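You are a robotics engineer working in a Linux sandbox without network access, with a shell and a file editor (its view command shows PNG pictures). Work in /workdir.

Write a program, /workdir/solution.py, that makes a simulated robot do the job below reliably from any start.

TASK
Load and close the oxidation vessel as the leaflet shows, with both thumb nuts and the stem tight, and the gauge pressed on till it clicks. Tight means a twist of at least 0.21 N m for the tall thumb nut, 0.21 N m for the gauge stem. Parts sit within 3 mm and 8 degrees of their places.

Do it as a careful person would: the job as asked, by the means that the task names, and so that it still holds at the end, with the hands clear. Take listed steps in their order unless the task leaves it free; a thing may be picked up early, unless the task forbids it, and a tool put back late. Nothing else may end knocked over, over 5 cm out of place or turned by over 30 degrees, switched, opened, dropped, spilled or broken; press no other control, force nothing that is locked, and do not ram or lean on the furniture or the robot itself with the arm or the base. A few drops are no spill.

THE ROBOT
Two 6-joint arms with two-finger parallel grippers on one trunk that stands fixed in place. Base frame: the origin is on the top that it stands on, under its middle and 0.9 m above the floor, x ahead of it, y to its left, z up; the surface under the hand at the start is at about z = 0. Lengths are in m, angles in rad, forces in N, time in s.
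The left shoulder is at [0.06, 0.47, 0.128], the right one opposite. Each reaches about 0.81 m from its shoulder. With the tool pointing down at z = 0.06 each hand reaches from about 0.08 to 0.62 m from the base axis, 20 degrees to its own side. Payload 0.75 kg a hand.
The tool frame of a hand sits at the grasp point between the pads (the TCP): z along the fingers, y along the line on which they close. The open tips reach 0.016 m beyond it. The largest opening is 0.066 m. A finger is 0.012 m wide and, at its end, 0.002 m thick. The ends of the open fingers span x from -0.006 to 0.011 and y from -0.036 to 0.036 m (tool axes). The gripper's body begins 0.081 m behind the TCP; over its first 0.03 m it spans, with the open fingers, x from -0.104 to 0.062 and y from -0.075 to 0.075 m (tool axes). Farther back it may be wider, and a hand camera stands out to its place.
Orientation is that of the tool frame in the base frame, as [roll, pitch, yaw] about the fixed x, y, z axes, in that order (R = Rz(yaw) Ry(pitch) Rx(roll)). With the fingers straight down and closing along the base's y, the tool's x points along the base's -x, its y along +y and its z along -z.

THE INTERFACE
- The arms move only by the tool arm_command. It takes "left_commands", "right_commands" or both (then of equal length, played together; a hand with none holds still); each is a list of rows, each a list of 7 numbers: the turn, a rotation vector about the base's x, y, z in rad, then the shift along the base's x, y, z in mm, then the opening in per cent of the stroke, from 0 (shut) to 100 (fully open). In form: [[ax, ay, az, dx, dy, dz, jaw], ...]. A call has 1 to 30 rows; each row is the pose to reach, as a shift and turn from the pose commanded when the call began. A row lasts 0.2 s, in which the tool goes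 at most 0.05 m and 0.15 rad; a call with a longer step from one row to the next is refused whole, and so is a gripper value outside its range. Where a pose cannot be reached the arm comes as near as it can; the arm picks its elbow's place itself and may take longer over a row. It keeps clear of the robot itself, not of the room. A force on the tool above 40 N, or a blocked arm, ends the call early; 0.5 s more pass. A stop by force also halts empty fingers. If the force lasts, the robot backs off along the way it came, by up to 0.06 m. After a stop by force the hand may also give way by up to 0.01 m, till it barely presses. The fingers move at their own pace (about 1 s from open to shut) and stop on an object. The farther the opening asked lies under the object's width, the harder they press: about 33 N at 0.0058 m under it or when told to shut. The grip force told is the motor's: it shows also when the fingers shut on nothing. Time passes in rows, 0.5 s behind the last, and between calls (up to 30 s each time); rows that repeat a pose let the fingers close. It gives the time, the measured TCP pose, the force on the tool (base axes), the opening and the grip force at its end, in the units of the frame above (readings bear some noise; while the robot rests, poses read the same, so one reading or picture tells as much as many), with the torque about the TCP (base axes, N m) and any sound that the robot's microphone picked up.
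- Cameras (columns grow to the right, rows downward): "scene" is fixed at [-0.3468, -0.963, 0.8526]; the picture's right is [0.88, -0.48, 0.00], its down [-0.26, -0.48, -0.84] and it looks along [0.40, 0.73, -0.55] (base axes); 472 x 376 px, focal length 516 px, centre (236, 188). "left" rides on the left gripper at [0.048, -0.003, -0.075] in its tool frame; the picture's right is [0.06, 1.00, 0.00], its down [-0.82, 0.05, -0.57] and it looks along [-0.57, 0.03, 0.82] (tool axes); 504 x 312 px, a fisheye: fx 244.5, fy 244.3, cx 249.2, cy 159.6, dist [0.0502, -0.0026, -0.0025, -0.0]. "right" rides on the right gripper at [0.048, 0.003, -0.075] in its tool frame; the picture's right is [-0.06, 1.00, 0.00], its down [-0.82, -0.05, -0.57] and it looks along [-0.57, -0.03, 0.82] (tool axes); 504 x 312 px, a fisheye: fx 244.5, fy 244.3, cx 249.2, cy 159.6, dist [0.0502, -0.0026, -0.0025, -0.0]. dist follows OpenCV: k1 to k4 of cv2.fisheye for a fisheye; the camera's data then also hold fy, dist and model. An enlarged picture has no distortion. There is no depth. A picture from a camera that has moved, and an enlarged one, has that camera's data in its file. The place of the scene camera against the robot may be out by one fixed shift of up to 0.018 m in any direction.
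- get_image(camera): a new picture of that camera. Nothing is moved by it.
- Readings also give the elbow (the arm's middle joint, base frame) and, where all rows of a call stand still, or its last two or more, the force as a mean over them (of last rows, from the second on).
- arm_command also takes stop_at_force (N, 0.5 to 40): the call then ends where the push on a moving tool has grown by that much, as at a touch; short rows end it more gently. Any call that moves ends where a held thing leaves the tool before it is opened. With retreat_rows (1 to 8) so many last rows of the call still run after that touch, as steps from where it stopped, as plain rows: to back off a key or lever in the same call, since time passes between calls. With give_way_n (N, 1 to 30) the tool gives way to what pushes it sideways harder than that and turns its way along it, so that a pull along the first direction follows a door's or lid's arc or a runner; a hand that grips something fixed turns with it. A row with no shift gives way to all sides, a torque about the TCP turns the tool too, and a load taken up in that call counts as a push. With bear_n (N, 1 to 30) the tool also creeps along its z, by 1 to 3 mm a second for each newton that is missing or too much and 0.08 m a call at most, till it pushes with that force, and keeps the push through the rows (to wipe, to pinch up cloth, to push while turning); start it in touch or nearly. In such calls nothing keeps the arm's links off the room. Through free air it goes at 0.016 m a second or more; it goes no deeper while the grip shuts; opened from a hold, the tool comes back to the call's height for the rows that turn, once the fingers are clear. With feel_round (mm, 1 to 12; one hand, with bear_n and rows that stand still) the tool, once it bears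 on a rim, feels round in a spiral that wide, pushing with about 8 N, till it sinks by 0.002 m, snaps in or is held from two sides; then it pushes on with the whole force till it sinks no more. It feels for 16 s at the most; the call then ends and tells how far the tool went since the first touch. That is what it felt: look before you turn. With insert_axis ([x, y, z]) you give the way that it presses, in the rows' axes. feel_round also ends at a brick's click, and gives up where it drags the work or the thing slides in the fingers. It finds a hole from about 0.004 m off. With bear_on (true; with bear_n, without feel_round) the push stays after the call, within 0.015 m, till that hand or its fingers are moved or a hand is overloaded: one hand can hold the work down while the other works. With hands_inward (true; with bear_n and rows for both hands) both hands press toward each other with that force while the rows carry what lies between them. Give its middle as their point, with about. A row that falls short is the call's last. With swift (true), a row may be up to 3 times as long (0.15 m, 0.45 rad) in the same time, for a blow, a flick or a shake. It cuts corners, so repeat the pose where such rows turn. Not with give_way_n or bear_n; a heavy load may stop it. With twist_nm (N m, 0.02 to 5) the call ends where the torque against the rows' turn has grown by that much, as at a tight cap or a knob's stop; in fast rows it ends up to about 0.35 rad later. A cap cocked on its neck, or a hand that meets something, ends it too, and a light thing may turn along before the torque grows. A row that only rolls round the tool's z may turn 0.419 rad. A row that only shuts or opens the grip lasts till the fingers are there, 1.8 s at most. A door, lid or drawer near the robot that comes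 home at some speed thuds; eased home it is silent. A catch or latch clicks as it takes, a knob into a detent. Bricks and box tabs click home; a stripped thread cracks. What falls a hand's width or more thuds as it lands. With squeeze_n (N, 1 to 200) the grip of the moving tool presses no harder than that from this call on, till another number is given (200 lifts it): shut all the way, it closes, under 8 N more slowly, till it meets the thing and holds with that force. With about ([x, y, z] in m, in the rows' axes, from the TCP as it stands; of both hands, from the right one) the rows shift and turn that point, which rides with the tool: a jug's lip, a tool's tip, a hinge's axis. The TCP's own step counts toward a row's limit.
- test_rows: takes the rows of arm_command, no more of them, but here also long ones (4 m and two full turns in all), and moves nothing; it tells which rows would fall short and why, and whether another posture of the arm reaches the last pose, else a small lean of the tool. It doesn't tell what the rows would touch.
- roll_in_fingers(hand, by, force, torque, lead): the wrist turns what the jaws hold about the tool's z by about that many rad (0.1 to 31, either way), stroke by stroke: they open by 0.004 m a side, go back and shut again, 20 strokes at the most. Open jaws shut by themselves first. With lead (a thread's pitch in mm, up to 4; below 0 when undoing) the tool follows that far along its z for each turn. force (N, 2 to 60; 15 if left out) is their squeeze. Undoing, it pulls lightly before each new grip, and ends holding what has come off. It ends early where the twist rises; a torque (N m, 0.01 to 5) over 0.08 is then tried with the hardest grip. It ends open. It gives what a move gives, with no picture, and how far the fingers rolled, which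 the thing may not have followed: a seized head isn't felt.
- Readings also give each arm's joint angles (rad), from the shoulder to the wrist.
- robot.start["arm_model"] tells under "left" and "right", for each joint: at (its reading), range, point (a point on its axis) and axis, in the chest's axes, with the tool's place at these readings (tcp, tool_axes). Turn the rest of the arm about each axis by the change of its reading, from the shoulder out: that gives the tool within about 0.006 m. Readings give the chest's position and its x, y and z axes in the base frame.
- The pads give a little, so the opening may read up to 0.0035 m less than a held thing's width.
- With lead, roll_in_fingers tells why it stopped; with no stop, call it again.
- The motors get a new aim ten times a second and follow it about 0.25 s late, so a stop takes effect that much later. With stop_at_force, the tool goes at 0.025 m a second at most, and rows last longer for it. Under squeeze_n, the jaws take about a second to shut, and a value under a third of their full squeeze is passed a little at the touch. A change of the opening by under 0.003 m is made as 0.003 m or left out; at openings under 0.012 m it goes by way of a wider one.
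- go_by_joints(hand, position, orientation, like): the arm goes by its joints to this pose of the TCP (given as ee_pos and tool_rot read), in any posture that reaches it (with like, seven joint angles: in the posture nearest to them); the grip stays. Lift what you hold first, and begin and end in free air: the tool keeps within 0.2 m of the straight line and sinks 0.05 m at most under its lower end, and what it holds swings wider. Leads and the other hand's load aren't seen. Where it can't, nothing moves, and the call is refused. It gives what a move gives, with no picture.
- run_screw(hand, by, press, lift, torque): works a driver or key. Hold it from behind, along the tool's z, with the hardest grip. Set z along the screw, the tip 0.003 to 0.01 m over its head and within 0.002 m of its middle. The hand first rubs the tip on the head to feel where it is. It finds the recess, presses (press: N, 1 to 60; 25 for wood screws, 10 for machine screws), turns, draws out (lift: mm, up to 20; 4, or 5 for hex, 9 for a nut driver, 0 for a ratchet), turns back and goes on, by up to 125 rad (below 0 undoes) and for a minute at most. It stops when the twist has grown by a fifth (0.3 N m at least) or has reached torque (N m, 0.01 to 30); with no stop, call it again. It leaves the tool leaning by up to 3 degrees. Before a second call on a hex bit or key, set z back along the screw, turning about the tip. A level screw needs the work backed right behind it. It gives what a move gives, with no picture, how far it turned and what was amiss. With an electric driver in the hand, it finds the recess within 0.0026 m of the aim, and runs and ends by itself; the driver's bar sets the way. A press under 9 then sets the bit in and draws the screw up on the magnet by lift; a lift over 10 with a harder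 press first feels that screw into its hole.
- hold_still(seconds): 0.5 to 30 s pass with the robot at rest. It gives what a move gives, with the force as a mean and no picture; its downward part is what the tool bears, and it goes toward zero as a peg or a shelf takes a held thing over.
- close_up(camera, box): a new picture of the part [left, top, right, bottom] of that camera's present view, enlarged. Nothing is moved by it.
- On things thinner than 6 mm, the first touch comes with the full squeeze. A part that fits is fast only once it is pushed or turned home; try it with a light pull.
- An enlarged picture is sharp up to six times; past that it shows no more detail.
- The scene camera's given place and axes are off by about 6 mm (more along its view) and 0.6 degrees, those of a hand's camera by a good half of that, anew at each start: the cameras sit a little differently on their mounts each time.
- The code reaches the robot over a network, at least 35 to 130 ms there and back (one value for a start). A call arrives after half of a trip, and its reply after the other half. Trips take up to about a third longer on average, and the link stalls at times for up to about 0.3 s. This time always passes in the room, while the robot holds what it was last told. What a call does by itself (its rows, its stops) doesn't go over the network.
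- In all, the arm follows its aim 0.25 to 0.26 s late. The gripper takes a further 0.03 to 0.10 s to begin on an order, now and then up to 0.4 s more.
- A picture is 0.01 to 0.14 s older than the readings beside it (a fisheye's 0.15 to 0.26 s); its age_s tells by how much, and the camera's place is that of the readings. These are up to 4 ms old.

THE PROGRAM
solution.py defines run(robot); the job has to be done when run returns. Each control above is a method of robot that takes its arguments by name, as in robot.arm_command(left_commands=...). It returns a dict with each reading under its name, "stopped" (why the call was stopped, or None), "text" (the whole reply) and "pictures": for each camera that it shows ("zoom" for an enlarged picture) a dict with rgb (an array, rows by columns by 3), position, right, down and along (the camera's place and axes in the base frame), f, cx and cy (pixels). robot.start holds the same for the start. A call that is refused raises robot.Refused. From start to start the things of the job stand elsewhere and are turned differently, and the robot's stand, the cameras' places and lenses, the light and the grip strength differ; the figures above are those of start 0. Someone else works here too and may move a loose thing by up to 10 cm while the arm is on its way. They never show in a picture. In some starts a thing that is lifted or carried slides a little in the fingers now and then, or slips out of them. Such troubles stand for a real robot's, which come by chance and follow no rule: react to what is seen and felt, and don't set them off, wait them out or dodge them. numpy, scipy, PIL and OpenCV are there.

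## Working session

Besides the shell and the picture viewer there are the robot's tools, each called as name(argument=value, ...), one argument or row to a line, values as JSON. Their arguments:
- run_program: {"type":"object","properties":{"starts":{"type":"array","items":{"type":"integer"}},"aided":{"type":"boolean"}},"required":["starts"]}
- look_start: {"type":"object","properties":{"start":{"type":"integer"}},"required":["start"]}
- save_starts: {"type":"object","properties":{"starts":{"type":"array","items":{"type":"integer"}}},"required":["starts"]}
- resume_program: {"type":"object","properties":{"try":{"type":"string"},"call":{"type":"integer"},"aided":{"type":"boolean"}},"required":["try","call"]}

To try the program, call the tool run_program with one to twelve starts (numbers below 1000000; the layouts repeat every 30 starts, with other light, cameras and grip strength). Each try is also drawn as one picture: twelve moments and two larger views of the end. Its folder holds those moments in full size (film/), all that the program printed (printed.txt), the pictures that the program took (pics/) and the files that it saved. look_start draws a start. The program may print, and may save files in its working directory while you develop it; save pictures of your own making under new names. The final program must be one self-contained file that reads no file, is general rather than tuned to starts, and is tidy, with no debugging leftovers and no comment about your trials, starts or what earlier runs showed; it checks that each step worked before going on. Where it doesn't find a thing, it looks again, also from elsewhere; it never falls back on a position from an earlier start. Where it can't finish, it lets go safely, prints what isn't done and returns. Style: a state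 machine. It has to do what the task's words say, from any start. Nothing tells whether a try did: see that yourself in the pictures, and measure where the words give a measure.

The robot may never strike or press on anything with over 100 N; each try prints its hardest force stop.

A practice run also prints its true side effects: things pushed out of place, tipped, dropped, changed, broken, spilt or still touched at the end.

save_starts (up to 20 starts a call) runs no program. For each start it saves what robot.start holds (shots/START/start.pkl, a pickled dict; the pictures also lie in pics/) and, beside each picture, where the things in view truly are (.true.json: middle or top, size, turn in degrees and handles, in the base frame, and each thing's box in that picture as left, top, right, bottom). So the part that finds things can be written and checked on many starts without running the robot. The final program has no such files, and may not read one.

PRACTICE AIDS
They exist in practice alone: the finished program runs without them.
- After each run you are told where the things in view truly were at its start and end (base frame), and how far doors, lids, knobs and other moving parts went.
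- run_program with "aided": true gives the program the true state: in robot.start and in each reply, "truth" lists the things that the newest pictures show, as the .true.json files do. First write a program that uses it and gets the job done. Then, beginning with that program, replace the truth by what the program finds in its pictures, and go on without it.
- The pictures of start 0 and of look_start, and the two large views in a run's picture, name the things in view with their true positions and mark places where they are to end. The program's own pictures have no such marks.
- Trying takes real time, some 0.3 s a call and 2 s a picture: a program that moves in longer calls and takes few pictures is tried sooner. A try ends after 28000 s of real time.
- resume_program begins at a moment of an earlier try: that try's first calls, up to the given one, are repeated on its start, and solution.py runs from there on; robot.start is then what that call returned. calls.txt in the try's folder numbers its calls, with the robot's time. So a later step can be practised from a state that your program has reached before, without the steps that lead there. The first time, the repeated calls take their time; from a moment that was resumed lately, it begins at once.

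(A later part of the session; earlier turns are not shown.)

```bash
cd /workdir && cat src/40_room.py src/50_survey.py src/55_find.py src/60_scene.py
```

```text
# -------------------------------------------------------------------- room

TRUNK = Shape(body(PLAIN, 0, 0, 55, 0, 55, 100, 0, 100),
              *[body(PLAIN, 0, z, 32, z, 32, z + 60, 0, z + 60, at=(30 - 0.3 * z, 0)) for z in range(100, 600, 60)])
ARM_BASE = Shape(body(PLAIN, 0, 0, 102, 0, 102, 10, 72, 10, 72, 80, 55, 80, 55, 165, 0, 165))
BOARD_TOP = 0.008
TALLEST_PART = 0.084
TALLEST = 0.275
SIGHT = 0.36


class Thing:
    """A shape and where it is believed to be."""

    def __init__(self, name, shape, pose=None, seated=False):
        self.name, self.shape, self.pose, self.seated = name, shape, pose, seated

    @property
    def middle(self):
        return self.pose.at(self.shape.middle)

    @property
    def skin(self):
        return self.pose.at(self.shape.skin())


class Board(Thing):
    """A flat board. Its shape is what stands on it: posts given as place, radius and height."""

    def __init__(self, name, length, width, *posts):
        super().__init__(name, Shape(*[body(CLEAR, 0, 0, r, 0, r, z, 0, z, at=(x, 0)) for x, r, z in posts]))
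        self.half = np.array([length, width, 0]) * MM / 2

    def outside(self, points):
        return (abs(self.pose.local(points)) - self.half)[:, :2].max(1)


class Room:
    """What the arms must keep clear of, and the search for poses and ways that do."""

    def __init__(self, arms):
        self.boards = [Board("rib board", 190, 76, (-60, 7, 14), (10, 7, 14), (60, 7, 14)),
                       Board("peg board", 220, 60, (-90, 3.5, 21), (-38, 3.5, 21), (12, 7, 14), (72, 12.5, 21))]
        self.things = [Thing("trunk", TRUNK, Pose()), *self.boards]
        self.things += [Thing("arm base", ARM_BASE, Pose(arm.links.shoulder * [1, 1, 0])) for arm in arms]
        self.leaflet = None

    def beside_boards(self, points):
        return np.min([np.ones(len(points))] + [board.outside(points) for board in self.boards if board.pose], 0)

    def floor(self, points):
        """The height of the table or the board under each point."""
        return BOARD_TOP * (self.beside_boards(points) < 0.002)

    def distance(self, points, ignore=()):
        """How far each point is from all that stands on the table."""
        if self.leaflet is None:
            return points[:, 2] - TALLEST
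        ahead, aside, _ = self.leaflet.local(points).T
        gap = np.max([ahead - 0.008, abs(aside) - 0.225, points[:, 2] - TALLEST], 0)
        for thing in self.things:
            if thing.pose and thing not in ignore:
                near = np.linalg.norm(points - thing.middle, axis=1) < thing.shape.size + 0.08
                if near.any():
                    gap[near] = np.minimum(gap[near], thing.shape.distance(thing.pose.local(points[near])))
        return gap

    def clearance(self, arm, pose, opening, load=None, ignore=(), floor=None):
        """The narrowest gap round the arm. Its larger parts are given more room, its fingers may go low."""
        forearm = np.linspace(arm.links.elbow(arm.links.joints(pose)), pose.p - arm.links.hand * pose.axis, 8)
        fine = np.vstack(finger_points(opening, (15.5, 9, 2, -6, -16, -28, -42, -60)) + ([] if load is None else [load]))
        spare = np.r_[np.zeros(len(fine)), np.full(len(HAND_BODY), 0.006), np.full(len(forearm), 0.05)]
        points = np.vstack([pose.at(np.vstack([fine, HAND_BODY])), forearm])
        height = points[:, 2] - (self.floor(points) if floor is None else floor)
        height[:len(fine)] = 3 * height[:len(fine)] + 0.006
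        return (np.minimum(self.distance(points, ignore), height) - spare).min()

    def way(self, arm, start, goal, load=None, ignore=()):
        """The legs of a clear way from start to goal. Away from both it leads over any part, wherever that may be."""
        ends = [(end.p, self.clearance(arm, end, arm.opening, load, ignore) - 0.002) for end in (start, goal)]

        def clear(pose, margin):
            away = min(np.linalg.norm((pose.p - end)[:2]) for end, _ in ends) > 0.05
            return (self.clearance(arm, pose, arm.opening, load, ignore, TALLEST_PART if away else None)
                    > min(margin, *[gap + 10 * margin * np.linalg.norm(pose.p - end) for end, gap in ends]))

        ways = [[(start, goal, straight)] for straight in (True, False)]
        for height, pull in itertools.product(np.arange(0.08, 0.44, 0.035), (0, 0.04, 0.1)):
            a, b = (arm.nearest(end.moved(max(height - end.p[2], 0) * UP
                                          + pull * unit((arm.links.shoulder - end.p) * [1, 1, 0])))
                    for end in (start, goal))
            ways.append([(start, a, True), (a, b, False), (b, goal, True)])
        for margin, legs in itertools.product((0.015, 0.005, 0.0), ways):
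            poses = [pose for a, b, straight in legs for pose in arm.path(a, b, 0.02, 0.25, straight)]
            if all(arm.reaches(pose, -0.07) for pose in poses) and all(clear(pose, margin) for pose in poses):
                log("way", margin, len(legs), legs[0][1].p[2]) if margin < 0.01 else None
                return [(a, b, straight) for a, b, straight in legs
                        if len(legs) == 1 or not straight or np.linalg.norm(b.p - a.p) > 1e-4]
        raise Trouble("there is no clear way for the %s arm" % arm.side)

    def go(self, arm, goal, load=None, ignore=(), speed=0.2, exact=False):
        last = arm.lead_in(goal) if exact else [goal]
        poses = [pose for a, b, straight in self.way(arm, arm.aimed, last[0], load, ignore)
                 for pose in arm.path(a, b, 0.2 * speed, 0.13, straight)]
        if not arm.follow(poses + last[1:], rest=1):
            raise Trouble("the %s arm was stopped: %s" % (arm.side, arm.reply["stopped"]))

    def outlooks(self, arm, point, distance):
        """Free poses from which the camera sees the point, each with the slant of that view."""
        sight = np.array([-np.sin(SIGHT), 0, np.cos(SIGHT)])
        for yaw, tilt, roll in itertools.product(np.arange(12) * np.pi / 6, (-0.6, -0.3, 0, 0.2, 0.4, 0.6, 0.85),
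                                                 (0, -0.35, 0.35)):
            R = hand_turn(yaw, tilt, roll)
            pose = Pose(point - R @ (arm.mount.p + distance * sight), R)
            if arm.reaches(pose, 0.08) and self.clearance(arm, pose, 0.066, floor=TALLEST_PART) > 0.02:
                yield pose, np.arccos(-(R @ sight)[2])

    def look_down(self, arm, point, distances):
        """Takes the camera to where it sees the point from above."""
        choices = [(slant + 0.1 * abs(arm.joints(pose) - arm.q).max() + 0.2 * k, pose)
                   for k, distance in enumerate(distances) for pose, slant in self.outlooks(arm, point, distance)]
        if not choices:
            raise Trouble("the %s camera cannot get over [%.2f, %.2f]" % (arm.side, *point[:2]))
        self.go(arm, min(choices, key=lambda choice: choice[0])[1])

    def park(self, arm):
        self.go(arm, Pose(arm.links.shoulder * [1, 1, 0] + [0.24, 0, 0.33], hand_turn(0, -0.2)))
# ------------------------------------------------------------------ survey

WIDE = (130, 0, 370, 240)


def calibrate(sightings, arms, vessel):
    """Sets the arms' errors so that all sightings agree on one upright vessel; gives its pose."""
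    top = [0, 0, 0.07]
    doubt = np.tile([0.03, 0.02, 0.02, 0.05, 0.05, 0.05, 0.006, 0.006, 0.006], len(arms))

    def misses(x):
        place, errors = upright([x[0], x[1], 0], x[2]), dict(zip(arms, x[3:].reshape(-1, 9)))
        out = [x[3:] / doubt]
        for arm, q, seen, blur in sightings:
            pose = arm.camera(q, errors[arm]) @ seen
            out += [(pose.at(top) - place.at(top)) / (blur * MM), turn_vector(pose.R @ place.R.T) / (blur * 0.008)]
        return np.concatenate(out)

    x = least_squares(misses, np.r_[vessel.p[:2], vessel.yaw, np.ravel([arm.errors for arm in arms])],
                      loss="soft_l1", x_scale=0.01).x
    for arm, errors in zip(arms, x[3:].reshape(-1, 9)):
        arm.errors = errors
    return upright([x[0], x[1], 0], x[2])
# ----------------------------------------------------------------- finding

LEAFLET_LEAN = 0.52
LEAFLET_ROWS = np.array([8, 96, 184, 272]) * MM
LEAFLET_COLUMNS = [(-202, 8, 272), (-121, 8, 272), (-40, 8, 272), (40, 96, 272), (81, 8, 96), (121, 96, 272), (202, 8, 272)]


def support(views, points, along, dark_left=0):
    """How clearly the views show an edge through each point; bare table counts against it."""
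    total = np.zeros(points.shape[:-1], np.float32)
    for view in views:
        pixels = view.pixel(points)
        seen = view.sees(pixels)
        x, y = unit(view.pixel((points + MM * along)[seen]) - pixels[seen]).T
        column, row = (pixels[seen] / 3).astype(int).T + BORDER
        maps = view.edge_maps(3)[row, column]
        total[seen] += (maps[:, 0] * (y * y - x * x) - maps[:, 1] * 2 * x * y - 0.08
                        + 2 * dark_left * (maps[:, 5] * x - maps[:, 4] * y))
    return total


def find_leaflet(views, vessel):
    """The leaflet's pose: x out of its face, y along its foot. Its printed grid shows where it is."""
    def face(x, yaw):
        return Pose([x, vessel.p[1], 0], turn((np.pi + yaw) * UP) @ turn([0, -LEAFLET_LEAN, 0]))

    faces = [face(x, yaw) for x in vessel.p[0] + np.arange(0.1, 0.4, 0.004) for yaw in np.arange(-0.5, 0.5, 0.02)]
    rows = np.array(list(itertools.product([0], np.arange(-0.4, 0.3, 0.025), LEAFLET_ROWS[:3]))) * [1, -1, 1]
    scores = support(views, np.array([pose.at(rows) for pose in faces]), np.array([pose.R[None, :, 1] for pose in faces]))
    grid = [([0, y, z], [0, 1, 0]) for y in np.arange(-0.2, 0.21, 0.02) for z in LEAFLET_ROWS]
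    grid += [([0, y * MM, z * MM], [0, 0, 1]) for y, low, high in LEAFLET_COLUMNS for z in range(low + 5, high, 10)]
    points, along = np.array(grid).transpose(1, 0, 2)
    poses = [faces[k] @ Pose([0, y, 0]) for k in np.argsort(-np.maximum(scores, 0).sum(1))[:25]
             for y in np.arange(-0.3, 0.4, 0.004)]
    scores = support(views, np.array([pose.at(points) for pose in poses]), np.array([along @ pose.R.T for pose in poses]))
    log("leaflet", scores.sum(1).max())
    return poses[scores.sum(1).argmax()]


def find_board(views, board, part):
    """The pose of the dark board on one of whose ribs the part lies, or None."""
    corners = board.half * [[1, 1, 0], [-1, 1, 0], [-1, -1, 0], [1, -1, 0], [1, 1, 0]]
    sides = [(a + (b - a) * t, unit(b - a)) for a, b in zip(corners, corners[1:])
             for t in np.arange(0.005, np.linalg.norm(b - a), 0.01) / np.linalg.norm(b - a)]
    points, along = np.array(sides).transpose(1, 0, 2)
    poses = [upright([*part.middle[:2], 0], yaw) @ Pose([-rib, 0, 0])
             for rib in part.kind.ribs for yaw in np.arange(0, 2 * np.pi, 0.04)]
    shifts = np.array(list(itertools.product((-0.005, 0, 0.005), (-0.005, 0, 0.005), [BOARD_TOP])))[:, None, None]
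    points, along = np.array([pose.at(points) for pose in poses]), np.array([along @ pose.R.T for pose in poses])
    scores = sum(support([view], points + shifts, along, 1).sum(2).max(0) for view in views
                 if view.sees(view.pixel(part.middle + 0.03 * np.vstack([np.eye(3), -np.eye(3)]))).any())
    log("board", board.name, np.max(scores))
    return poses[np.argmax(scores)] if np.max(scores) > 15 else None


def search(view, shape, rests, keep=3):
    """The likeliest poses of a shape, in any of its resting ones, wherever the view shows more than bare table."""
    busy = np.linalg.norm(view.edge_maps(2)[BORDER:-BORDER, BORDER:-BORDER, :2], axis=2) > 0.3
    if np.isin(shape.faces[:, -1], WARM).mean() > 0.35:
        busy &= view.paint[::2, ::2, 1] > 0.15
    starts = []
    for row, column in np.argwhere(busy.reshape(6, 42, 6, 42).sum((1, 3)) > 12):
        place = np.array([column, row]) * 84.0 + 42
        for rest in rests if view.ray(place)[2] < -0.4 else ():
            middle = rest.at(shape.middle)
            seen = Outline(view, shape, rest.moved(view.on_level(place, middle[2]) - middle), (), 6.0, margin=44)
            if len(seen.pixels) >= 10:
                shift, score = seen.best_shift(view, 44)
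                starts.append((score, rest.moved(view.on_level(place + shift, middle[2]) - middle)))
    chosen = []
    for score, pose in sorted(starts, key=lambda start: -start[0]):
        if len(chosen) < keep and all(np.linalg.norm(pose.at(shape.middle) - other.at(shape.middle)) > 0.02
                                      for other in chosen):
            chosen.append(pose)
    return chosen


def true_heading(shape, poses):
    """The heading at which a two-eared shape best matches the views, given where each one shows it."""
    yaws = np.arange(0, np.pi, 0.05)
    scores = [sum(Outline(view, shape, pose @ upright([0, 0, 0], yaw - pose.yaw), (), 6.0).best_shift(view, 3)[1]
                  for view, pose in poses.items()) for yaw in yaws]
    return yaws[np.argmax(scores)]


def judge(views, shape, pose, others):
    """How surely the views show the shape near this pose, where they put it, and where each one does."""
    doubt = spread((0.009, 0.009, 0.005), (0.12, 0.12, 0.3) if pose.lean > 0.3 else (0.02, 0.02, 0.2))
    shares, scores, poses = [], [], {}
    for view in views:
        share = view.sees(view.pixel(pose.at(shape.skin()))).mean()
        if share > 0.6:
            found = fit(view, shape, [pose], doubt, others, tries=1)
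            if found.count > 0.5 * len(Outline(view, shape, found.pose).pixels):
                shares.append(share ** 3)
                scores.append(found.quality * likeness(view, shape, found.pose, others))
                poses[view] = found.pose
    if not shares:
        return 0.0, pose, poses
    weights = np.multiply(shares, np.power(scores, 3)) + 1e-9
    best = list(poses.values())[weights.argmax()]
    middle = np.average([one.at(shape.middle) for one in poses.values()], 0, weights)
    return np.dot(shares, scores) / (sum(shares) + 0.2), best.moved(middle - best.at(shape.middle)), poses
# ------------------------------------------------------------------- scene

ROUND = np.vstack([np.eye(3), -np.eye(3)])


class Scene(Room):
    """The room with the vessel and its parts, and the looks that keep track of them."""

    def __init__(self, arms):
        super().__init__(arms)
        self.arms = arms
        self.vessel = Thing("vessel", VESSEL, seated=True)
        self.sightings = []
        self.seen = None
        liner, head = Part("liner", self.vessel), Part("head", self.vessel)
        cover, stem = Part("cover", liner), Part("stem", head)
        self.parts = [liner, Part("coil", liner), cover, Part("spring", cover), Part("ring", cover), head,
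                      *[Part(name, self.vessel, x) for name in ("washer", "nut") for x in (STUD, -STUD)],
                      Part("gasket", head), stem, Part("gauge", stem)]
        self.things += [self.vessel] + self.parts

    def stack(self, without=None):
        """The vessel and all that is seated on it, as one shape."""
        shape = VESSEL
        for part in self.parts:
            if part.seated and part is not without and part.name != "coil":
                shape = shape.plus(part.shape, self.vessel.pose.inverse() @ part.pose)
        return shape

    def sight_vessel(self, arm, shot, blur):
        """Adds a picture of the vessel to the calibration; False if it does not show it well."""
        view, known = arm.view(shot), sum(sighting[0] is arm for sighting in self.sightings)
        found = fit(view, VESSEL, [self.vessel.pose], spread(0.03 / (1 + known) ** 0.6, 0.06), tries=8)
        if found.quality < 0.48 or found.count < 200:
            return False
        self.sightings.append((arm, shot[1], view.camera.inverse() @ found.pose, blur))
        self.vessel.pose = calibrate(self.sightings, self.arms, self.vessel.pose)
        return True

    def find_vessel(self, shots):
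        rests, fits = resting(VESSEL, 0, VESSEL.middle[2] / MM, 6, np.pi), []
        for arm, shot in shots:
            view = arm.view(shot)
            for pose in search(view, VESSEL, rests, keep=1):
                found = fit(view, VESSEL, [pose], spread(0.02, (0.06, 0.06, 0.2)), tries=2)
                if found.count > 100 and np.linalg.norm(found.pose.p[:2]) > 0.12:
                    fits.append((found.quality * min(found.count, 300), found.pose, view, arm, shot))
        fits.sort(key=lambda entry: -entry[0])
        for _, pose, _, arm, shot in fits:
            if not self.sightings:
                same = {view: other for _, other, view, _, _ in fits if np.linalg.norm(other.p - pose.p) < 0.09}
                self.vessel.pose = pose @ upright([0, 0, 0], true_heading(VESSEL, same) - pose.yaw)
            if np.linalg.norm(pose.p - self.vessel.pose.p) < 0.09:
                self.sight_vessel(arm, shot, 2.5)
        if not self.sightings:
            raise Trouble("the vessel is not to be seen")

    def locate(self, parts, shots, fallen=False):
        """Looks for the parts in the shots and sets the poses of those that it finds."""
        views, stack = [arm.view(shot) for arm, shot in shots], [(self.stack(), self.vessel.pose)]
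        for view in views:
            view.hide(self.leaflet.at(list(itertools.product([0], (-0.215, 0.215), (0, 0.31)))))
            for part in self.parts:
                if part.pose and not part.seated:
                    view.hide(part.skin)
        for name, kind in KINDS.items():
            wanted = [part for part in parts if part.name == name]
            rests = kind.standing + kind.lying * bool(fallen or kind.thread)
            for part, (score, pose, each) in zip(wanted, self.candidates(views, kind, rests, stack) if wanted else ()):
                if name == "head":
                    pose = upright(pose.p, true_heading(HEAD, each))
                part.pose = part.last_seen = pose
                log("located", name, round(score, 2), part.middle, np.degrees(pose.lean).round())
                if len(kind.ribs):
                    self.find_ribs([arm.view(shot) for arm, shot in shots], part)
                for view in views:
                    view.hide(each.get(view, pose).at(kind.shape.skin()))

    def candidates(self, views, kind, rests, others):
        """The places where the views surely show a part of this kind, the surest first."""
        shape, tried = kind.shape, []
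        for view in views:
            for pose in search(view, shape, rests):
                middle = pose.at(shape.middle)
                known = any(np.linalg.norm(middle - other.at(shape.middle)) < 0.012
                            and (score > 0.5 or np.linalg.norm(other.R - pose.R) < 0.3) for score, other, _ in tried)
                if (not known and abs(middle[1] - self.vessel.pose.p[1]) < 0.52 and likeness(view, shape, pose) > 0.1
                        and self.distance(middle[None], self.boards)[0] > 0):
                    found = judge(views, shape, pose, others)
                    tried.append(judge(views, shape, found[1], others) if found[0] > 0.6 * kind.sure else found)
        sure = []
        for found in sorted(tried, key=lambda found: -found[0]):
            if found[0] > kind.sure and all(np.linalg.norm((found[1].at(shape.middle) - other[1].at(shape.middle))[:2])
                                            > 1.9 * shape.radius for other in sure):
                sure.append(found)
        log("  candidates", [round(found[0], 2) for found in sorted(tried, key=lambda found: -found[0])[:6]])
        return sure

    def find_ribs(self, views, part):
        """Finds the board that a flat part lies on, and so the way its rib runs."""
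        board = self.boards[part.name == "gasket"]
        pose = find_board(views, board, part)
        part.rib_heading = pose and pose.yaw + np.pi / 2
        board.pose = pose or board.pose

    def hiding(self, part):
        """The things near a part that may hide some of it."""
        return [(thing.shape, thing.pose) for thing in [self.vessel] + self.parts if thing is not part and thing.pose
                and np.linalg.norm(thing.middle - part.middle) < thing.shape.size + part.shape.size + 0.03]

    def as_seen(self, pose):
        """A place on the vessel, by the latest sight of the vessel."""
        return self.seen @ self.vessel.pose.inverse() @ pose

    def sight(self, arm, part, doubt):
        """Fits a resting part again; gives its pose as seen from where the hand is."""
        if part.seated:
            self.inspect(arm, part, min(doubt, 4 * MM))
            return self.as_seen(part.pose)
        view, others = arm.look(part.skin, 0.006 + 2.5 * doubt), self.hiding(part)
        lean = 0.012 if part.pose.lean < 0.1 else 0.03 + 5 * doubt
        found = fit(view, part.shape, [part.pose],
                    spread((doubt, doubt, 1.5 * MM + 0.25 * doubt), (lean, lean, 0.02 + 10 * doubt)), others)
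        if found.quality < 0.24:
            part.pose = None
            raise Trouble("the %s is not where it was" % part.name)
        part.pose = part.last_seen = found.pose
        return found.pose

    def sight_held(self, arm, part, view, doubt, others=()):
        """Fits the held part; it may have slid and swivelled between the pads."""
        tool = arm.pose
        held, grip = tool @ part.in_hand, tool.at([3.5 * MM, 0, 12 * MM])
        guesses = [held.moved(0, swivel * tool.R[:, 1], grip) for swivel in ((0, -0.2, 0.2) if doubt > 2.5 * MM else (0,))]
        found = fit(view, part.shape, guesses, spread((doubt, 0.5 * MM, doubt), (0.015, 30 * doubt, 0.03), tool.R), others)
        if found.quality < 0.22:
            if doubt > 5 * MM:
                raise Trouble("the %s is not seen in the hand" % part.name)
            return self.sight_held(arm, part, view, 6 * MM, others)
        part.in_hand = tool.inverse() @ found.pose

    def sight_both(self, arm, part, doubt):
        """Fits the held part and the vessel in one picture; gives the pose of the part's base as seen from here."""
        held, stack = arm.pose @ part.in_hand, self.stack()
        entry = part.seat(height=part.kind.entry - part.kind.seat)
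        view = arm.look(np.vstack([held.at(part.shape.skin()), entry.at(0.035 * ROUND)]))
        self.sight_held(arm, part, view, 0.6 * doubt, [(stack, self.seen)])
        found = fit(view, stack, [self.seen], spread((doubt, doubt, min(doubt, 2.5 * MM)), 0.01),
                    [(part.shape, arm.pose @ part.in_hand)])
        if found.quality < 0.22:
            raise Trouble("the vessel is not seen under the %s" % part.name)
        self.seen = found.pose
        return self.as_seen(part.base.pose)

    def inspect(self, arm, part, doubt=3 * MM):
        """Fits the vessel, and a part that should be on its seat; the part's pose is given against that seat."""
        stack, seat = self.stack(part), self.as_seen(part.seat())
        view = arm.look(seat.at(np.vstack([part.shape.skin(), 0.035 * ROUND])))
        self.seen = fit(view, stack, [self.seen], spread(doubt, 0.01), [(part.shape, seat)]).pose
        seat = self.as_seen(part.seat())
        found = fit(view, part.shape, [seat], spread((2 * MM, 2 * MM, 5 * MM), (0.08, 0.08, 0.03)), [(stack, self.seen)], 6)
        found.pose = seat.inverse() @ found.pose
        log("inspect", part.name, found.quality, found.pose.p * 1000, np.degrees(found.pose.lean))
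        return found
```

```bash
cd /workdir && cat src/70_plan.py
```

```text
# ---------------------------------------------------------------- planning

Move = collections.namedtuple("Move", "score arm hold rest", defaults=(0.0, None, None, None))


def best(moves):
    return max(moves, key=lambda move: move.score, default=Move())


def both_ways(*degrees):
    return sorted({sign * np.radians(angle) for angle in degrees for sign in (1, -1)})


def chain(*eases):
    return 0.7 * min(eases) + 0.3 * np.mean(eases) if min(eases) > 0 else 0.0


class Planner:
    """Plans the next move of one part: an arm, a hold and, unless it goes to its seat, a rest on the table."""

    def __init__(self, scene, part, busy):
        self.scene, self.part, self.kind, self.busy = scene, part, part.kind, busy
        self.standing = functools.cache(self.standing)

    def ease(self, arm, tool, opening, ignore, back):
        """How well a pose and the way into it suit the arm; at zero or below they do not."""
        poses = [tool.moved(back * t) for t in (0, 0.3, 1)]
        if not all(arm.reaches(pose) for pose in poses):
            return -1.0
        gap = min(self.scene.clearance(arm, pose, min(opening, 0.066), None, ignore) for pose in poses)
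        q = arm.joints(tool)
        free = 0.4 + min(np.min([q - LOWEST, HIGHEST - q]), 0.6)
        return min(gap / 0.012, 1.0) * free * min(q[2] / 0.7, 1.0) if gap > 0 else gap

    def on_table(self, arm, pose, hold):
        tool, ignore = pose @ hold, [self.part] + self.scene.boards * self.part.on_rib(pose)
        return self.ease(arm, tool, hold.opening, ignore, -0.06 * tool.axis)

    def yaws(self, pose, grip, tilt):
        """The yaws of the holds that suit the part as it rests, each with its merit; the plainest comes first."""
        if pose.lean > 0.5:
            low, fingers = pose.R.T @ -UP, Hold(self.kind, grip, 0, tilt).axis
            level = np.arctan2(low[1], low[0]) - np.arctan2(fingers[1], fingers[0])
            return [(level + roll, 1 - 0.8 * abs(roll)) for roll in (0, 0.3, -0.3, 0.55, -0.55)]
        if self.part.name == "head":
            middle, aside = np.pi / 2, 0.45
        elif self.part.on_rib(pose):
            middle, aside = self.part.rib_heading - pose.yaw, 0.22
        else:
            return [(k * np.pi / 12, 1) for k in range(24)]
        return [(middle + flip + k * aside, 1 - 0.1 * abs(k)) for flip in (0, np.pi) for k in (0, 1, -1)]

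    def takes(self, pose, tilts, grips, count=None):
        """The easiest way to take the part from that pose, for each arm, grip and tilt that allow one."""
        for arm, grip, tilt in itertools.product(self.scene.arms, grips, tilts):
            holds = [(merit, Hold(self.kind, grip, yaw, tilt)) for yaw, merit in self.yaws(pose, grip, tilt)[:count]]
            move = best(Move(merit * self.on_table(arm, pose, hold), arm, hold) for merit, hold in holds)
            if move.score > 0:
                yield move

    def placing(self, arm, hold, in_hand=None):
        """The best way to put the part in: its seat, turned about its axis."""
        part, kind, moves = self.part, self.kind, []
        ignore = [part, part.base]
        if part.name in ("liner", "coil", "cover", "spring", "ring"):
            ignore += [self.scene.vessel] + [other for other in self.scene.parts if other.seated]
        count = 2 if part.name == "head" else 24
        for k in range(count):
            seat = part.seat().moved(0, UP * 2 * np.pi * k / count)
            tool = seat @ (in_hand.inverse() if in_hand else hold)
            ease = self.ease(arm, tool.up(kind.drop + 0.004), hold.width + 0.01, ignore,
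                             (kind.entry - kind.seat + 0.006) * UP)
            if kind.thread:
                ease *= 1 - 0.15 * (arm.joints(tool)[5] + 2.3)
            moves.append(Move(ease, arm, hold, seat))
        return best(moves)

    def seating(self, pose):
        """The best way to take the part from that pose straight to its seat; the camera must see past it."""
        found, grips = Move(), self.kind.grips[:1] if self.kind.thread or self.part.on_rib(pose) else self.kind.grips[-1:]
        for tilt in np.radians([0] if self.kind.thread else [0, -15, 15, -30, -45]):
            if found.score < 0.5:
                found = best([found] + [
                    Move(chain(take, self.placing(arm, hold).score) * (1 - 0.45 * abs(tilt)) * self.liking(arm), arm, hold)
                    for take, arm, hold, _ in self.takes(pose, [tilt], grips)])
        return found

    def liking(self, arm):
        return 1.0 if arm is self.busy else 0.93

    def spots(self):
        """Free places on the table from which the part can be seated, with their worth."""
        scene, part, spots = self.scene, self.part, []
        grid = np.array(list(itertools.product(np.arange(0.14, 0.5, 0.025), np.arange(-0.3, 0.34, 0.025), [0])))
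        grid[:, 1] += scene.vessel.pose.p[1]
        gap = np.min([scene.distance(grid + height * UP, [part]) for height in (0.005, 0.04, 0.085)]
                     + [scene.beside_boards(grid) + 0.01], 0)
        able = [arm for arm in scene.arms if self.placing(arm, Hold(self.kind, self.kind.grips[0], 0, 0)).score > 0]
        reach = np.min([np.linalg.norm((grid - arm.links.shoulder)[:, :2], axis=1) for arm in able or scene.arms], 0)
        handy = (6 * np.minimum(gap, 0.085) - 0.9 * np.linalg.norm(grid - part.middle, axis=1)
                 - 8 * np.maximum(abs(reach - 0.39) - 0.12, 0))
        for k in np.argsort(-handy):
            if (len(spots) < 16 and gap[k] > 0.025 + part.shape.radius
                    and all(np.linalg.norm(grid[k] - spot) > 0.04 for spot in spots)):
                spots.append(grid[k])
        worths = [self.seating(upright(spot)).score * (1 - 0.01 * rank) for rank, spot in enumerate(spots)]
        return [(worth, spot) for worth, spot in zip(worths, spots) if worth > 0]

    def standing(self, arm, grip, tilt):
        """The best way to stand the part on a free spot, as a pose of the tool."""
        hold, found = Hold(self.kind, grip, 0, tilt), Move()
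        for worth, spot in self.spots:
            if chain(worth, 1) > found.score + 0.05:
                found = best([found] + [Move(chain(worth, self.on_table(arm, pose, hold)), arm, hold, pose @ hold)
                                        for pose in (upright(spot, k * np.pi / 6) for k in range(12))])
        return found

    def righting(self, pose, count=None):
        """The best way to take the part from that pose and stand it on a free spot."""
        moves, tilts = [], both_ways(36, 44, 52, 60, 70) if pose.lean > 1 else both_ways(0, 20, 40)
        for take, arm, hold, _ in self.takes(pose, tilts, self.kind.grips, count):
            put = self.standing(arm, hold.grip, hold.tilt)
            if put.score > 0:
                score = chain(take, put.score) * self.liking(arm) * (1 - 0.3 * abs(abs(hold.tilt) - pose.lean / 2))
                moves.append(Move(score, arm, hold, put.rest @ hold.inverse()))
        return best(moves)

    def relaying(self, pose):
        """The best way to lay the part down where and how it can be stood up next."""
        rests = [rest.moved(spot) for _, spot in self.spots[:7] for rest in self.kind.lying]
        rests, moves = sorted(((self.righting(rest, 1).score, rest) for rest in rests), key=lambda r: -r[0])[:20], []
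        for take, arm, hold, _ in [*self.takes(pose, both_ways(45, 60, 75, 90, 105, 120, 135), self.kind.grips),
                                   *self.takes(pose, both_ways(90), self.kind.ends)]:
            for worth, rest in rests:
                level = Hold(self.kind, hold.grip, self.yaws(rest, hold.grip, hold.tilt)[0][0], hold.tilt)
                score = chain(take, self.on_table(arm, rest, level), worth) * self.liking(arm)
                score *= 0.6 - 0.1 * abs(abs(hold.tilt) - pose.lean) - 0.1 * (hold.grip in self.kind.ends)
                moves.append(Move(score, arm, hold, rest @ level @ hold.inverse()))
        return best(moves)

    def regrip(self):
        """The best way to take hold of the part on its seat."""
        grip, moves = self.kind.grips[0], []
        for arm in self.scene.arms:
            score, _, _, seat = self.placing(arm, Hold(self.kind, grip, 0, 0))
            if score > 0:
                moves.append(Move(score * self.liking(arm), arm, Hold(self.kind, grip, seat.yaw - self.part.pose.yaw, 0, True)))
        return best(moves)

    def next_move(self):
        if self.part.seated:
            return self.regrip()
        move = self.seating(self.part.pose)
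        if move.score <= 0.3 * (self.part.rests == 0):
            other = self.righting(self.part.pose)
            if other.score < 0.4 and self.kind.lying:
                other = best([other, self.relaying(self.part.pose)])
            move = other if 0.6 * other.score > move.score else move
        return move
```

```bash
cd /workdir && cat src/80_job.py
```

```text
# --------------------------------------------------------------------- job

SURVEY = {"left": [(0.28, 0.14), (0.08, 0.17), (0.16, 0.38), (0.33, 0.42), (0.5, 0.38), (0.46, 0.15)],
          "right": [(0.48, -0.29), (0.3, -0.3), (0.12, -0.29), (0.08, -0.06), (0.28, -0.04), (0.46, -0.06)]}
STROKE = 2.6
TIGHT = 0.21
WRIST_FRICTION = 0.06
MOST_FAILURES = 9


class Job:
    """The state machine. Each state is a method that returns the next state; any trouble leads to recover."""

    def __init__(self, robot):
        self.refused = robot.Refused
        self.arms = [Arm(robot, side) for side in SURVEY]
        self.scene = Scene(self.arms)
        self.arm = self.part = self.move = self.shots = self.base = self.failed = None
        self.state = self.survey

    def run(self):
        while self.state:
            try:
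                self.state = self.state()
            except (Trouble, self.refused) as trouble:
                print("%s: %s" % (self.state.__name__, trouble))
                self.failed = self.state
                self.state = {self.recover: self.give_up, self.give_up: self.clear_hands,
                              self.clear_hands: self.report}.get(self.state, self.recover)

    # ---- helpers

    def use(self, arm):
        """Makes this the working arm and takes the other one out of the way."""
        for other in self.arms:
            if other is not arm and self.arm in (None, other):
                self.scene.park(other)
        self.arm = arm

    def sweep(self):
        """Pictures of the whole table from above."""
        shots = []
        for arm in self.arms:
            self.use(arm)
            for x, y in SURVEY[arm.side]:
                self.scene.look_down(arm, np.array([x, y, 0]), (0.42, 0.48, 0.55))
                shots.append((arm, arm.snap(WIDE)))
        return shots

    def holding(self):
        return 0.6 * self.move.hold.width - MM < self.arm.opening < self.move.hold.width + 5 * MM

    @property
    def held(self):
        return self.arm.pose @ self.part.in_hand

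    @property
    def load(self):
        return self.part.in_hand.at(self.part.shape.skin())

    def look_at_held(self, doubt):
        if not self.holding():
            raise Trouble("the %s is not in the hand" % self.part.name)
        self.scene.sight_held(self.arm, self.part, self.arm.look(self.arm.pose.at(self.load)), doubt)

    def miss(self, height, doubt):
        """Looks how far the held part is from a place so high over its seat."""
        if not self.holding():
            raise Trouble("the %s is not in the hand" % self.part.name)
        self.base = self.scene.sight_both(self.arm, self.part, doubt)
        return self.part.seat(self.base, height).p - self.held.p

    def let_go(self, pose):
        """Opens the fingers and draws them clear of the part, which stays at that pose."""
        arm, part = self.arm, self.part
        tool = arm.pose
        tall = max((tool.at(TIP) - (tool @ self.move.hold.inverse()).at(part.shape.skin())) @ tool.axis)
        arm.open_to(self.move.hold.opening, squeeze_n=200)
        part.in_hand, part.pose, part.last_seen = None, pose, pose
        arm.back_off(max(tall, 0) + 0.025)
        arm.open_to(0.066)

    def stroke(self, angle, squeeze, step, **options):
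        """Turns the part on its thread by up to that angle. At the wrist's end the fingers go back for a new grip."""
        arm, part = self.arm, self.part
        if arm.q[5] > STROKE - 0.1:
            arm.open_to(self.move.hold.width + 0.009)
            arm.spin(-STROKE - arm.q[5])
            arm.push(-STROKE / np.pi * part.kind.thread / part.kind.turns * UP, rest=0)
            arm.open_to(0, squeeze_n=squeeze)
        part.turns_left -= arm.spin(min(angle, STROKE - arm.q[5], 29 * step), step, **options) / (2 * np.pi)
        log("stroke", part.turns_left, arm.twist, arm.pose.p * 1000, arm.opening, arm.reply[arm.side + "_wrist_force"], [t[3] for t in tz(part.name)])
        if not self.holding():
            raise Trouble("the fingers have lost the %s" % part.name)

    # ---- getting to know the table

    def survey(self):
        self.shots = self.sweep()
        for arm in self.arms:
            arm.find_camera([shot for its, shot in self.shots if its is arm])
        self.scene.find_vessel(self.shots)
        return self.calibrate

    def calibrate(self):
        """Each arm looks at the vessel in postures that differ as much as they can."""
        scene = self.scene
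        for arm in self.arms[::-1]:
            self.use(arm)
            point = scene.vessel.pose.p * [1, 1, 0] + 0.06 * UP
            poses = [pose for distance in (0.33, 0.39, 0.46) for pose, slant in scene.outlooks(arm, point, distance)
                     if slant < 0.75]
            angles = np.array([arm.joints(pose) for pose in poses]) * [2, 2, 2, 2, 2, 1]
            chosen, seen = [np.linalg.norm(angles - angles.mean(0), axis=1).argmin()], 0
            while len(chosen) < 9:
                chosen.append(np.linalg.norm(angles[:, None] - angles[chosen], axis=2).min(1).argmax())
            for k in chosen[:1] + sorted(chosen[1:6], key=lambda k: angles[k, 5]) + chosen[6:]:
                if seen < 6:
                    scene.go(arm, poses[k])
                    box = arm.box_round(scene.vessel.skin, 0.03 if seen else 0.055)
                    seen += scene.sight_vessel(arm, arm.snap(box), 1)
            if seen < 3:
                raise Trouble("the %s camera does not find the vessel" % arm.side)
        return self.take_stock

    def take_stock(self):
        scene = self.scene
        scene.leaflet = find_leaflet([arm.view(shot) for arm, shot in self.shots], scene.vessel.pose)
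        scene.locate(scene.parts, self.shots)
        self.shots, scene.seen = None, scene.vessel.pose
        return self.choose

    # ---- one part after the other

    def choose(self):
        """Picks the next step of the leaflet. Both nuts are run down first, and then tightened by turns."""
        waiting = [part for part in self.scene.parts if not part.seated][:1]
        loose = [part for part in self.scene.parts[::-1] if part.seated and part.twists_left]
        if loose and not any(part.name == "nut" for part in waiting):
            self.part = max(loose, key=lambda part: part.twists_left)
        elif waiting:
            self.part = waiting[0]
        else:
            return self.clear_hands
        if self.part.failures + self.part.rests / 2 > MOST_FAILURES:
            return self.give_up
        return self.plan if self.part.pose else self.find

    def find(self):
        """Looks for a part that is not where it was: near its last place first, then all over the table."""
        scene, part, shots = self.scene, self.part, []
        for shift in ((0, 0), (0.1, 0.05), (-0.1, -0.05), (0.05, -0.12), (-0.05, 0.12)) if part.last_seen else ():
            point = np.r_[part.last_seen.p[:2] + shift, 0]
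            self.use(min(self.arms, key=lambda arm: np.linalg.norm(arm.links.shoulder - point) - 0.12 * (arm is self.arm)))
            scene.look_down(self.arm, point, (0.36, 0.42, 0.5))
            shots.append((self.arm, self.arm.snap(WIDE)))
            scene.locate([part], shots, fallen=True)
            if part.pose:
                return self.plan
        scene.locate([part], shots + self.sweep(), fallen=True)
        if not part.pose:
            raise Trouble("the %s is not to be seen" % part.name)
        return self.plan

    def plan(self):
        part = self.part
        move = Planner(self.scene, part, self.arm).next_move()
        if move.score <= 0:
            part.pose = part.pose if part.seated else None
            raise Trouble("no arm can take the %s to its place" % part.name)
        self.move, self.scene.seen = move, self.scene.vessel.pose
        self.use(move.arm)
        return self.reach

    def reach(self):
        """Brings the open fingers round the part, looking again at each stage."""
        arm, part, hold, scene = self.arm, self.part, self.move.hold, self.scene
        planned = part.pose
        tool = planned @ hold
        near = 0.006 + max((tool.at(TIP) - part.skin) @ tool.axis)

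        def goal(doubt):
            seen = scene.sight(arm, part, doubt)
            if part.name == "head" or seen.lean > 0.5:
                return seen @ hold
            return Pose(seen.at(hold.centre) - tool.R @ hold.local(hold.centre), tool.R)

        arm.open_to(hold.opening)
        scene.go(arm, arm.nearest(tool.moved(-(near + 0.035) * tool.axis)), exact=True)
        place = goal(0.01)
        if np.linalg.norm(place.p - tool.p) > 0.025 or np.linalg.norm(place.R - tool.R) > 0.5:
            return self.plan
        for _ in range(3):
            arm.approach(place.moved(-near * place.axis), 1.1 * MM, 3)
            place = goal(2.5 * MM)
            miss = arm.pose.local(place.p)
            log("grasp miss", miss * 1000, near)
            if np.hypot(*miss[:2]) < 1.6 * MM:
                break
        arm.aim = arm.q
        arm.move(arm.pose.moved((miss[2] - 0.5 * MM) * arm.pose.axis), 0.05, rest=1)
        miss = arm.pose.local(goal(1.5 * MM).p)
        log("grasp miss", miss * 1000)
        if miss[2] > 1.5 * MM:
            arm.move(arm.pose.moved(miss[2] * place.axis))
        return self.tighten if part.seated else self.lift

    def lift(self):
        arm, part, hold = self.arm, self.part, self.move.hold
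        arm.open_to(0, squeeze_n=part.kind.squeeze)
        log("closed", arm.opening, arm.reply[arm.side + "_grip_force"])
        if not self.holding():
            raise Trouble("the fingers have missed the %s" % part.name)
        part.in_hand = arm.pose.inverse() @ part.pose
        part.in_hand.p[1] += part.kind.wall - part.in_hand.at(hold.centre)[1]
        part.pose = None
        arm.back_off(0.04, UP)
        self.look_at_held(2 * MM)
        log("held", arm.opening, part.in_hand.at(hold.centre) * 1000, np.degrees(turn_vector(part.in_hand.R @ hold.R)))
        return self.set_down if self.move.rest else self.carry

    def set_down(self):
        """Stands or lays the part on the table, so that it can be taken anew in a better hold."""
        arm, part, rest = self.arm, self.part, self.move.rest
        self.scene.go(arm, rest.up(0.025) @ part.in_hand.inverse(), self.load, speed=0.15, exact=True)
        for doubt in (3 * MM, 1 * MM):
            self.look_at_held(doubt)
            level = swing(self.held.axis, rest.axis)
            log("setting", self.held.p, np.degrees(np.linalg.norm(turn_vector(level))))
            if np.linalg.norm(turn_vector(level)) < (0.1 if rest.lean > 0.5 else 0.02):
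                break
            arm.approach(Pose(rest.p + 0.014 * UP, level @ self.held.R) @ part.in_hand.inverse(), 4 * MM)
        arm.push((rest.at(part.shape.skin())[:, 2].min() - arm.pose.at(self.load)[:, 2].min() - 0.007) * UP)
        log("set", self.held.p, np.degrees(self.held.lean))
        part.rests += 1
        self.let_go(Pose([*self.held.p[:2], rest.p[2]], rest.R))
        return self.choose

    def carry(self):
        arm, part, kind = self.arm, self.part, self.part.kind
        seat = Planner(self.scene, part, arm).placing(arm, self.move.hold, part.in_hand).rest
        if seat is None:
            raise Trouble("the %s cannot be seated as it is held" % part.name)
        over = seat.up(kind.entry - kind.seat + 0.012)
        over.p[2] = max(over.p[2], 0.13 * (part.name in ("ring", "head")))
        self.scene.go(arm, over @ part.in_hand.inverse(), self.load, speed=0.15, exact=True)
        self.scene.seen = self.scene.vessel.pose
        return self.align

    def align(self):
        """Brings the part right over its entry, by what the camera sees of both."""
        arm, part = self.arm, self.part
        height = part.kind.entry - part.kind.seat + 0.004
        for k in range(6):
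            miss, held = self.miss(height, 1.5 * MM if k else 4.5 * MM), self.held
            seat = part.seat(self.base, height)
            R = swing(held.axis, UP) @ held.R
            if part.name == "head":
                R = turn(UP * wrap(seat.yaw - Pose(R=R).yaw, np.pi)) @ R
            askew = turn_vector(R @ held.R.T) * [1, 1, 2.5]
            log("miss", miss * 1000, np.degrees(askew))
            if k == 5 or k and (np.linalg.norm(miss * [1, 1, 0.1]) < (0.5 + 0.1 * k) * MM
                                and np.linalg.norm(askew) < 0.02 + 0.005 * k):
                return self.insert
            arm.approach(Pose(seat.p, R) @ part.in_hand.inverse(), 0.55 * MM if k else 0.9 * MM, 4, part.in_hand.p)

    def insert(self):
        """Lowers the part, first just into its entry and then all the way."""
        arm, part, kind = self.arm, self.part, self.part.kind
        entry, lowest = kind.entry - kind.seat, kind.drop + kind.thread
        heights = [entry - 0.004] if part.name == "gauge" else [entry - 0.009, lowest] if entry > lowest + 0.016 else [lowest]
        above = self.held.p[2] - part.seat(self.base).p[2]
        arm.aim = arm.q
        for height in heights:
            arm.push(-(above - height + (0.004 if height == kind.thread else 0)) * UP)
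            miss = self.miss(0, 2 * MM)
            above = -miss[2]
            log("lowered", -miss * 1000, "wanted", height * 1000, np.degrees(self.held.lean), arm.reply[arm.side + "_wrist_force"])
            if above > height + 0.0045:
                raise Trouble("the %s does not go in" % part.name)
        return self.screw if kind.thread else self.press if part.name == "gauge" else self.release

    def screw(self):
        """Runs a nut or the stem down its thread with a light grip, till it is nearly home."""
        part = self.part
        part.in_hand, part.pose, part.seated, part.turns_left = None, part.seat(), True, part.kind.turns
        while part.turns_left > 0.15:
            self.stroke(2 * np.pi * (part.turns_left - 0.1), 12, 0.4, twist_nm=0.15)
            if self.arm.reply["stopped"]:
                break
        return self.release

    def tighten(self):
        """Turns on in small steps with the hardest grip, till the twist has stayed high for three of them."""
        arm, part, twists = self.arm, self.part, [0.0] * 3
        arm.open_to(0, squeeze_n=200)
        while np.mean(twists[-3:]) < TIGHT + WRIST_FRICTION + 0.02 or min(twists[-3:]) < TIGHT:
            if part.turns_left < -1.5:
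                part.seated, part.pose = False, part.seat(height=part.kind.thread)
                raise Trouble("the %s does not come tight" % part.name)
            self.stroke(max(0.15, 2 * np.pi * (part.turns_left - 0.15)), 200, 0.08)
            twists.append(arm.twist)
        if part.turns_left > 0.8:
            raise Trouble("the %s is tight before it is home" % part.name)
        part.twists_left -= 1
        return self.release

    def press(self):
        """Presses the gauge on till it clicks."""
        for force in (10, 20, 30):
            heard = self.arm.bear(force, 12)
            log("PRESS", force, heard, self.arm.reply[self.arm.side + "_wrist_force"], self.miss(0, 2 * MM) * 1000, tz("gauge"))
            if "click" in heard:
                return self.release
        raise Trouble("the gauge does not click")

    def release(self):
        self.let_go(self.part.seat())
        return self.check

    def check(self):
        """Looks whether the part sits where it belongs."""
        part = self.part
        found = self.scene.inspect(self.arm, part)
        off = found.pose
        part.seated = (found.quality > 0.2 and np.linalg.norm(off.p[:2]) < 4 * MM and off.lean < 0.13
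                       and off.p[2] < 4.5 * MM + part.kind.thread)
        part.pose = part.seat() if part.seated else part.seat() @ off if found.quality > 0.3 else None
        if part.seated:
            return self.choose
        if part.name == "ring" and part.pose and part.failures < 3:
            part.failures += 1
            return self.tamp
        raise Trouble("the %s is not on its seat" % part.name)

    def tamp(self):
        """Pushes the seal ring home with both finger tips, one of them on its high side."""
        arm, part, scene = self.arm, self.part, self.scene
        heading = np.arctan2(-part.pose.axis[0], part.pose.axis[1])
        holds = [Pose(0.03 * UP - R @ (TIP + [3.5 * MM, 0, 0]), R) for R in map(hand_turn, (heading, heading + np.pi))]
        hold = min(holds, key=lambda hold: abs(arm.joints(hold.moved(part.seat().p))[5]))
        arm.open_to(0.051)
        scene.go(arm, hold.moved(part.seat().p), ignore=[part], exact=True)
        for doubt in (4 * MM, 2 * MM):
            scene.inspect(arm, part, doubt)
            arm.approach(hold.moved(scene.as_seen(part.seat()).p), 0.7 * MM)
        arm.push(-0.028 * UP)
        arm.back_off(0.05)
        arm.open_to(0.066)
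        return self.check

    # ---- endings

    def recover(self):
        """Gets the hand out of trouble. A part that keeps failing as it is held is put back and taken anew."""
        arm, part = self.arm, self.part
        if part is None or part.failures > MOST_FAILURES + 2:
            return self.give_up
        part.failures += 1
        if part.in_hand and self.holding():
            arm.back_off(0.03, UP)
            if part.failures % 3 == 0 or part.failures > MOST_FAILURES:
                self.move = self.move._replace(rest=part.last_seen)
            return self.set_down if self.move.rest else self.carry
        if part.in_hand:
            part.last_seen, part.in_hand = self.held, None
        if self.failed in (self.find, self.plan, self.check):
            return self.choose
        arm.open_to(self.move.hold.opening, squeeze_n=200)
        if arm.pose.p[2] < 0.25:
            arm.back_off(0.05)
        arm.open_to(0.066)
        over_seat = np.linalg.norm((arm.pose.at(TIP) - part.seat().p)[:2]) < 0.04
        return self.check if over_seat and (part.seated or not part.pose) else self.choose

    def give_up(self):
        """Lowers what the hand still holds till it rests, and lets go."""
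        if self.part and self.part.in_hand and self.holding():
            self.arm.push(-self.arm.pose.at(self.load)[:, 2].min() * UP, stop_at_force=10)
            self.let_go(self.held)
        return self.clear_hands

    def clear_hands(self):
        for arm in self.arms:
            self.scene.park(arm)
        return self.report

    def report(self):
        undone = [part.name for part in self.scene.parts if not part.seated or part.twists_left]
        print("Not done: " + ", ".join(undone) if undone else "The vessel is loaded and closed.")


def run(robot):
    Job(robot).run()
```

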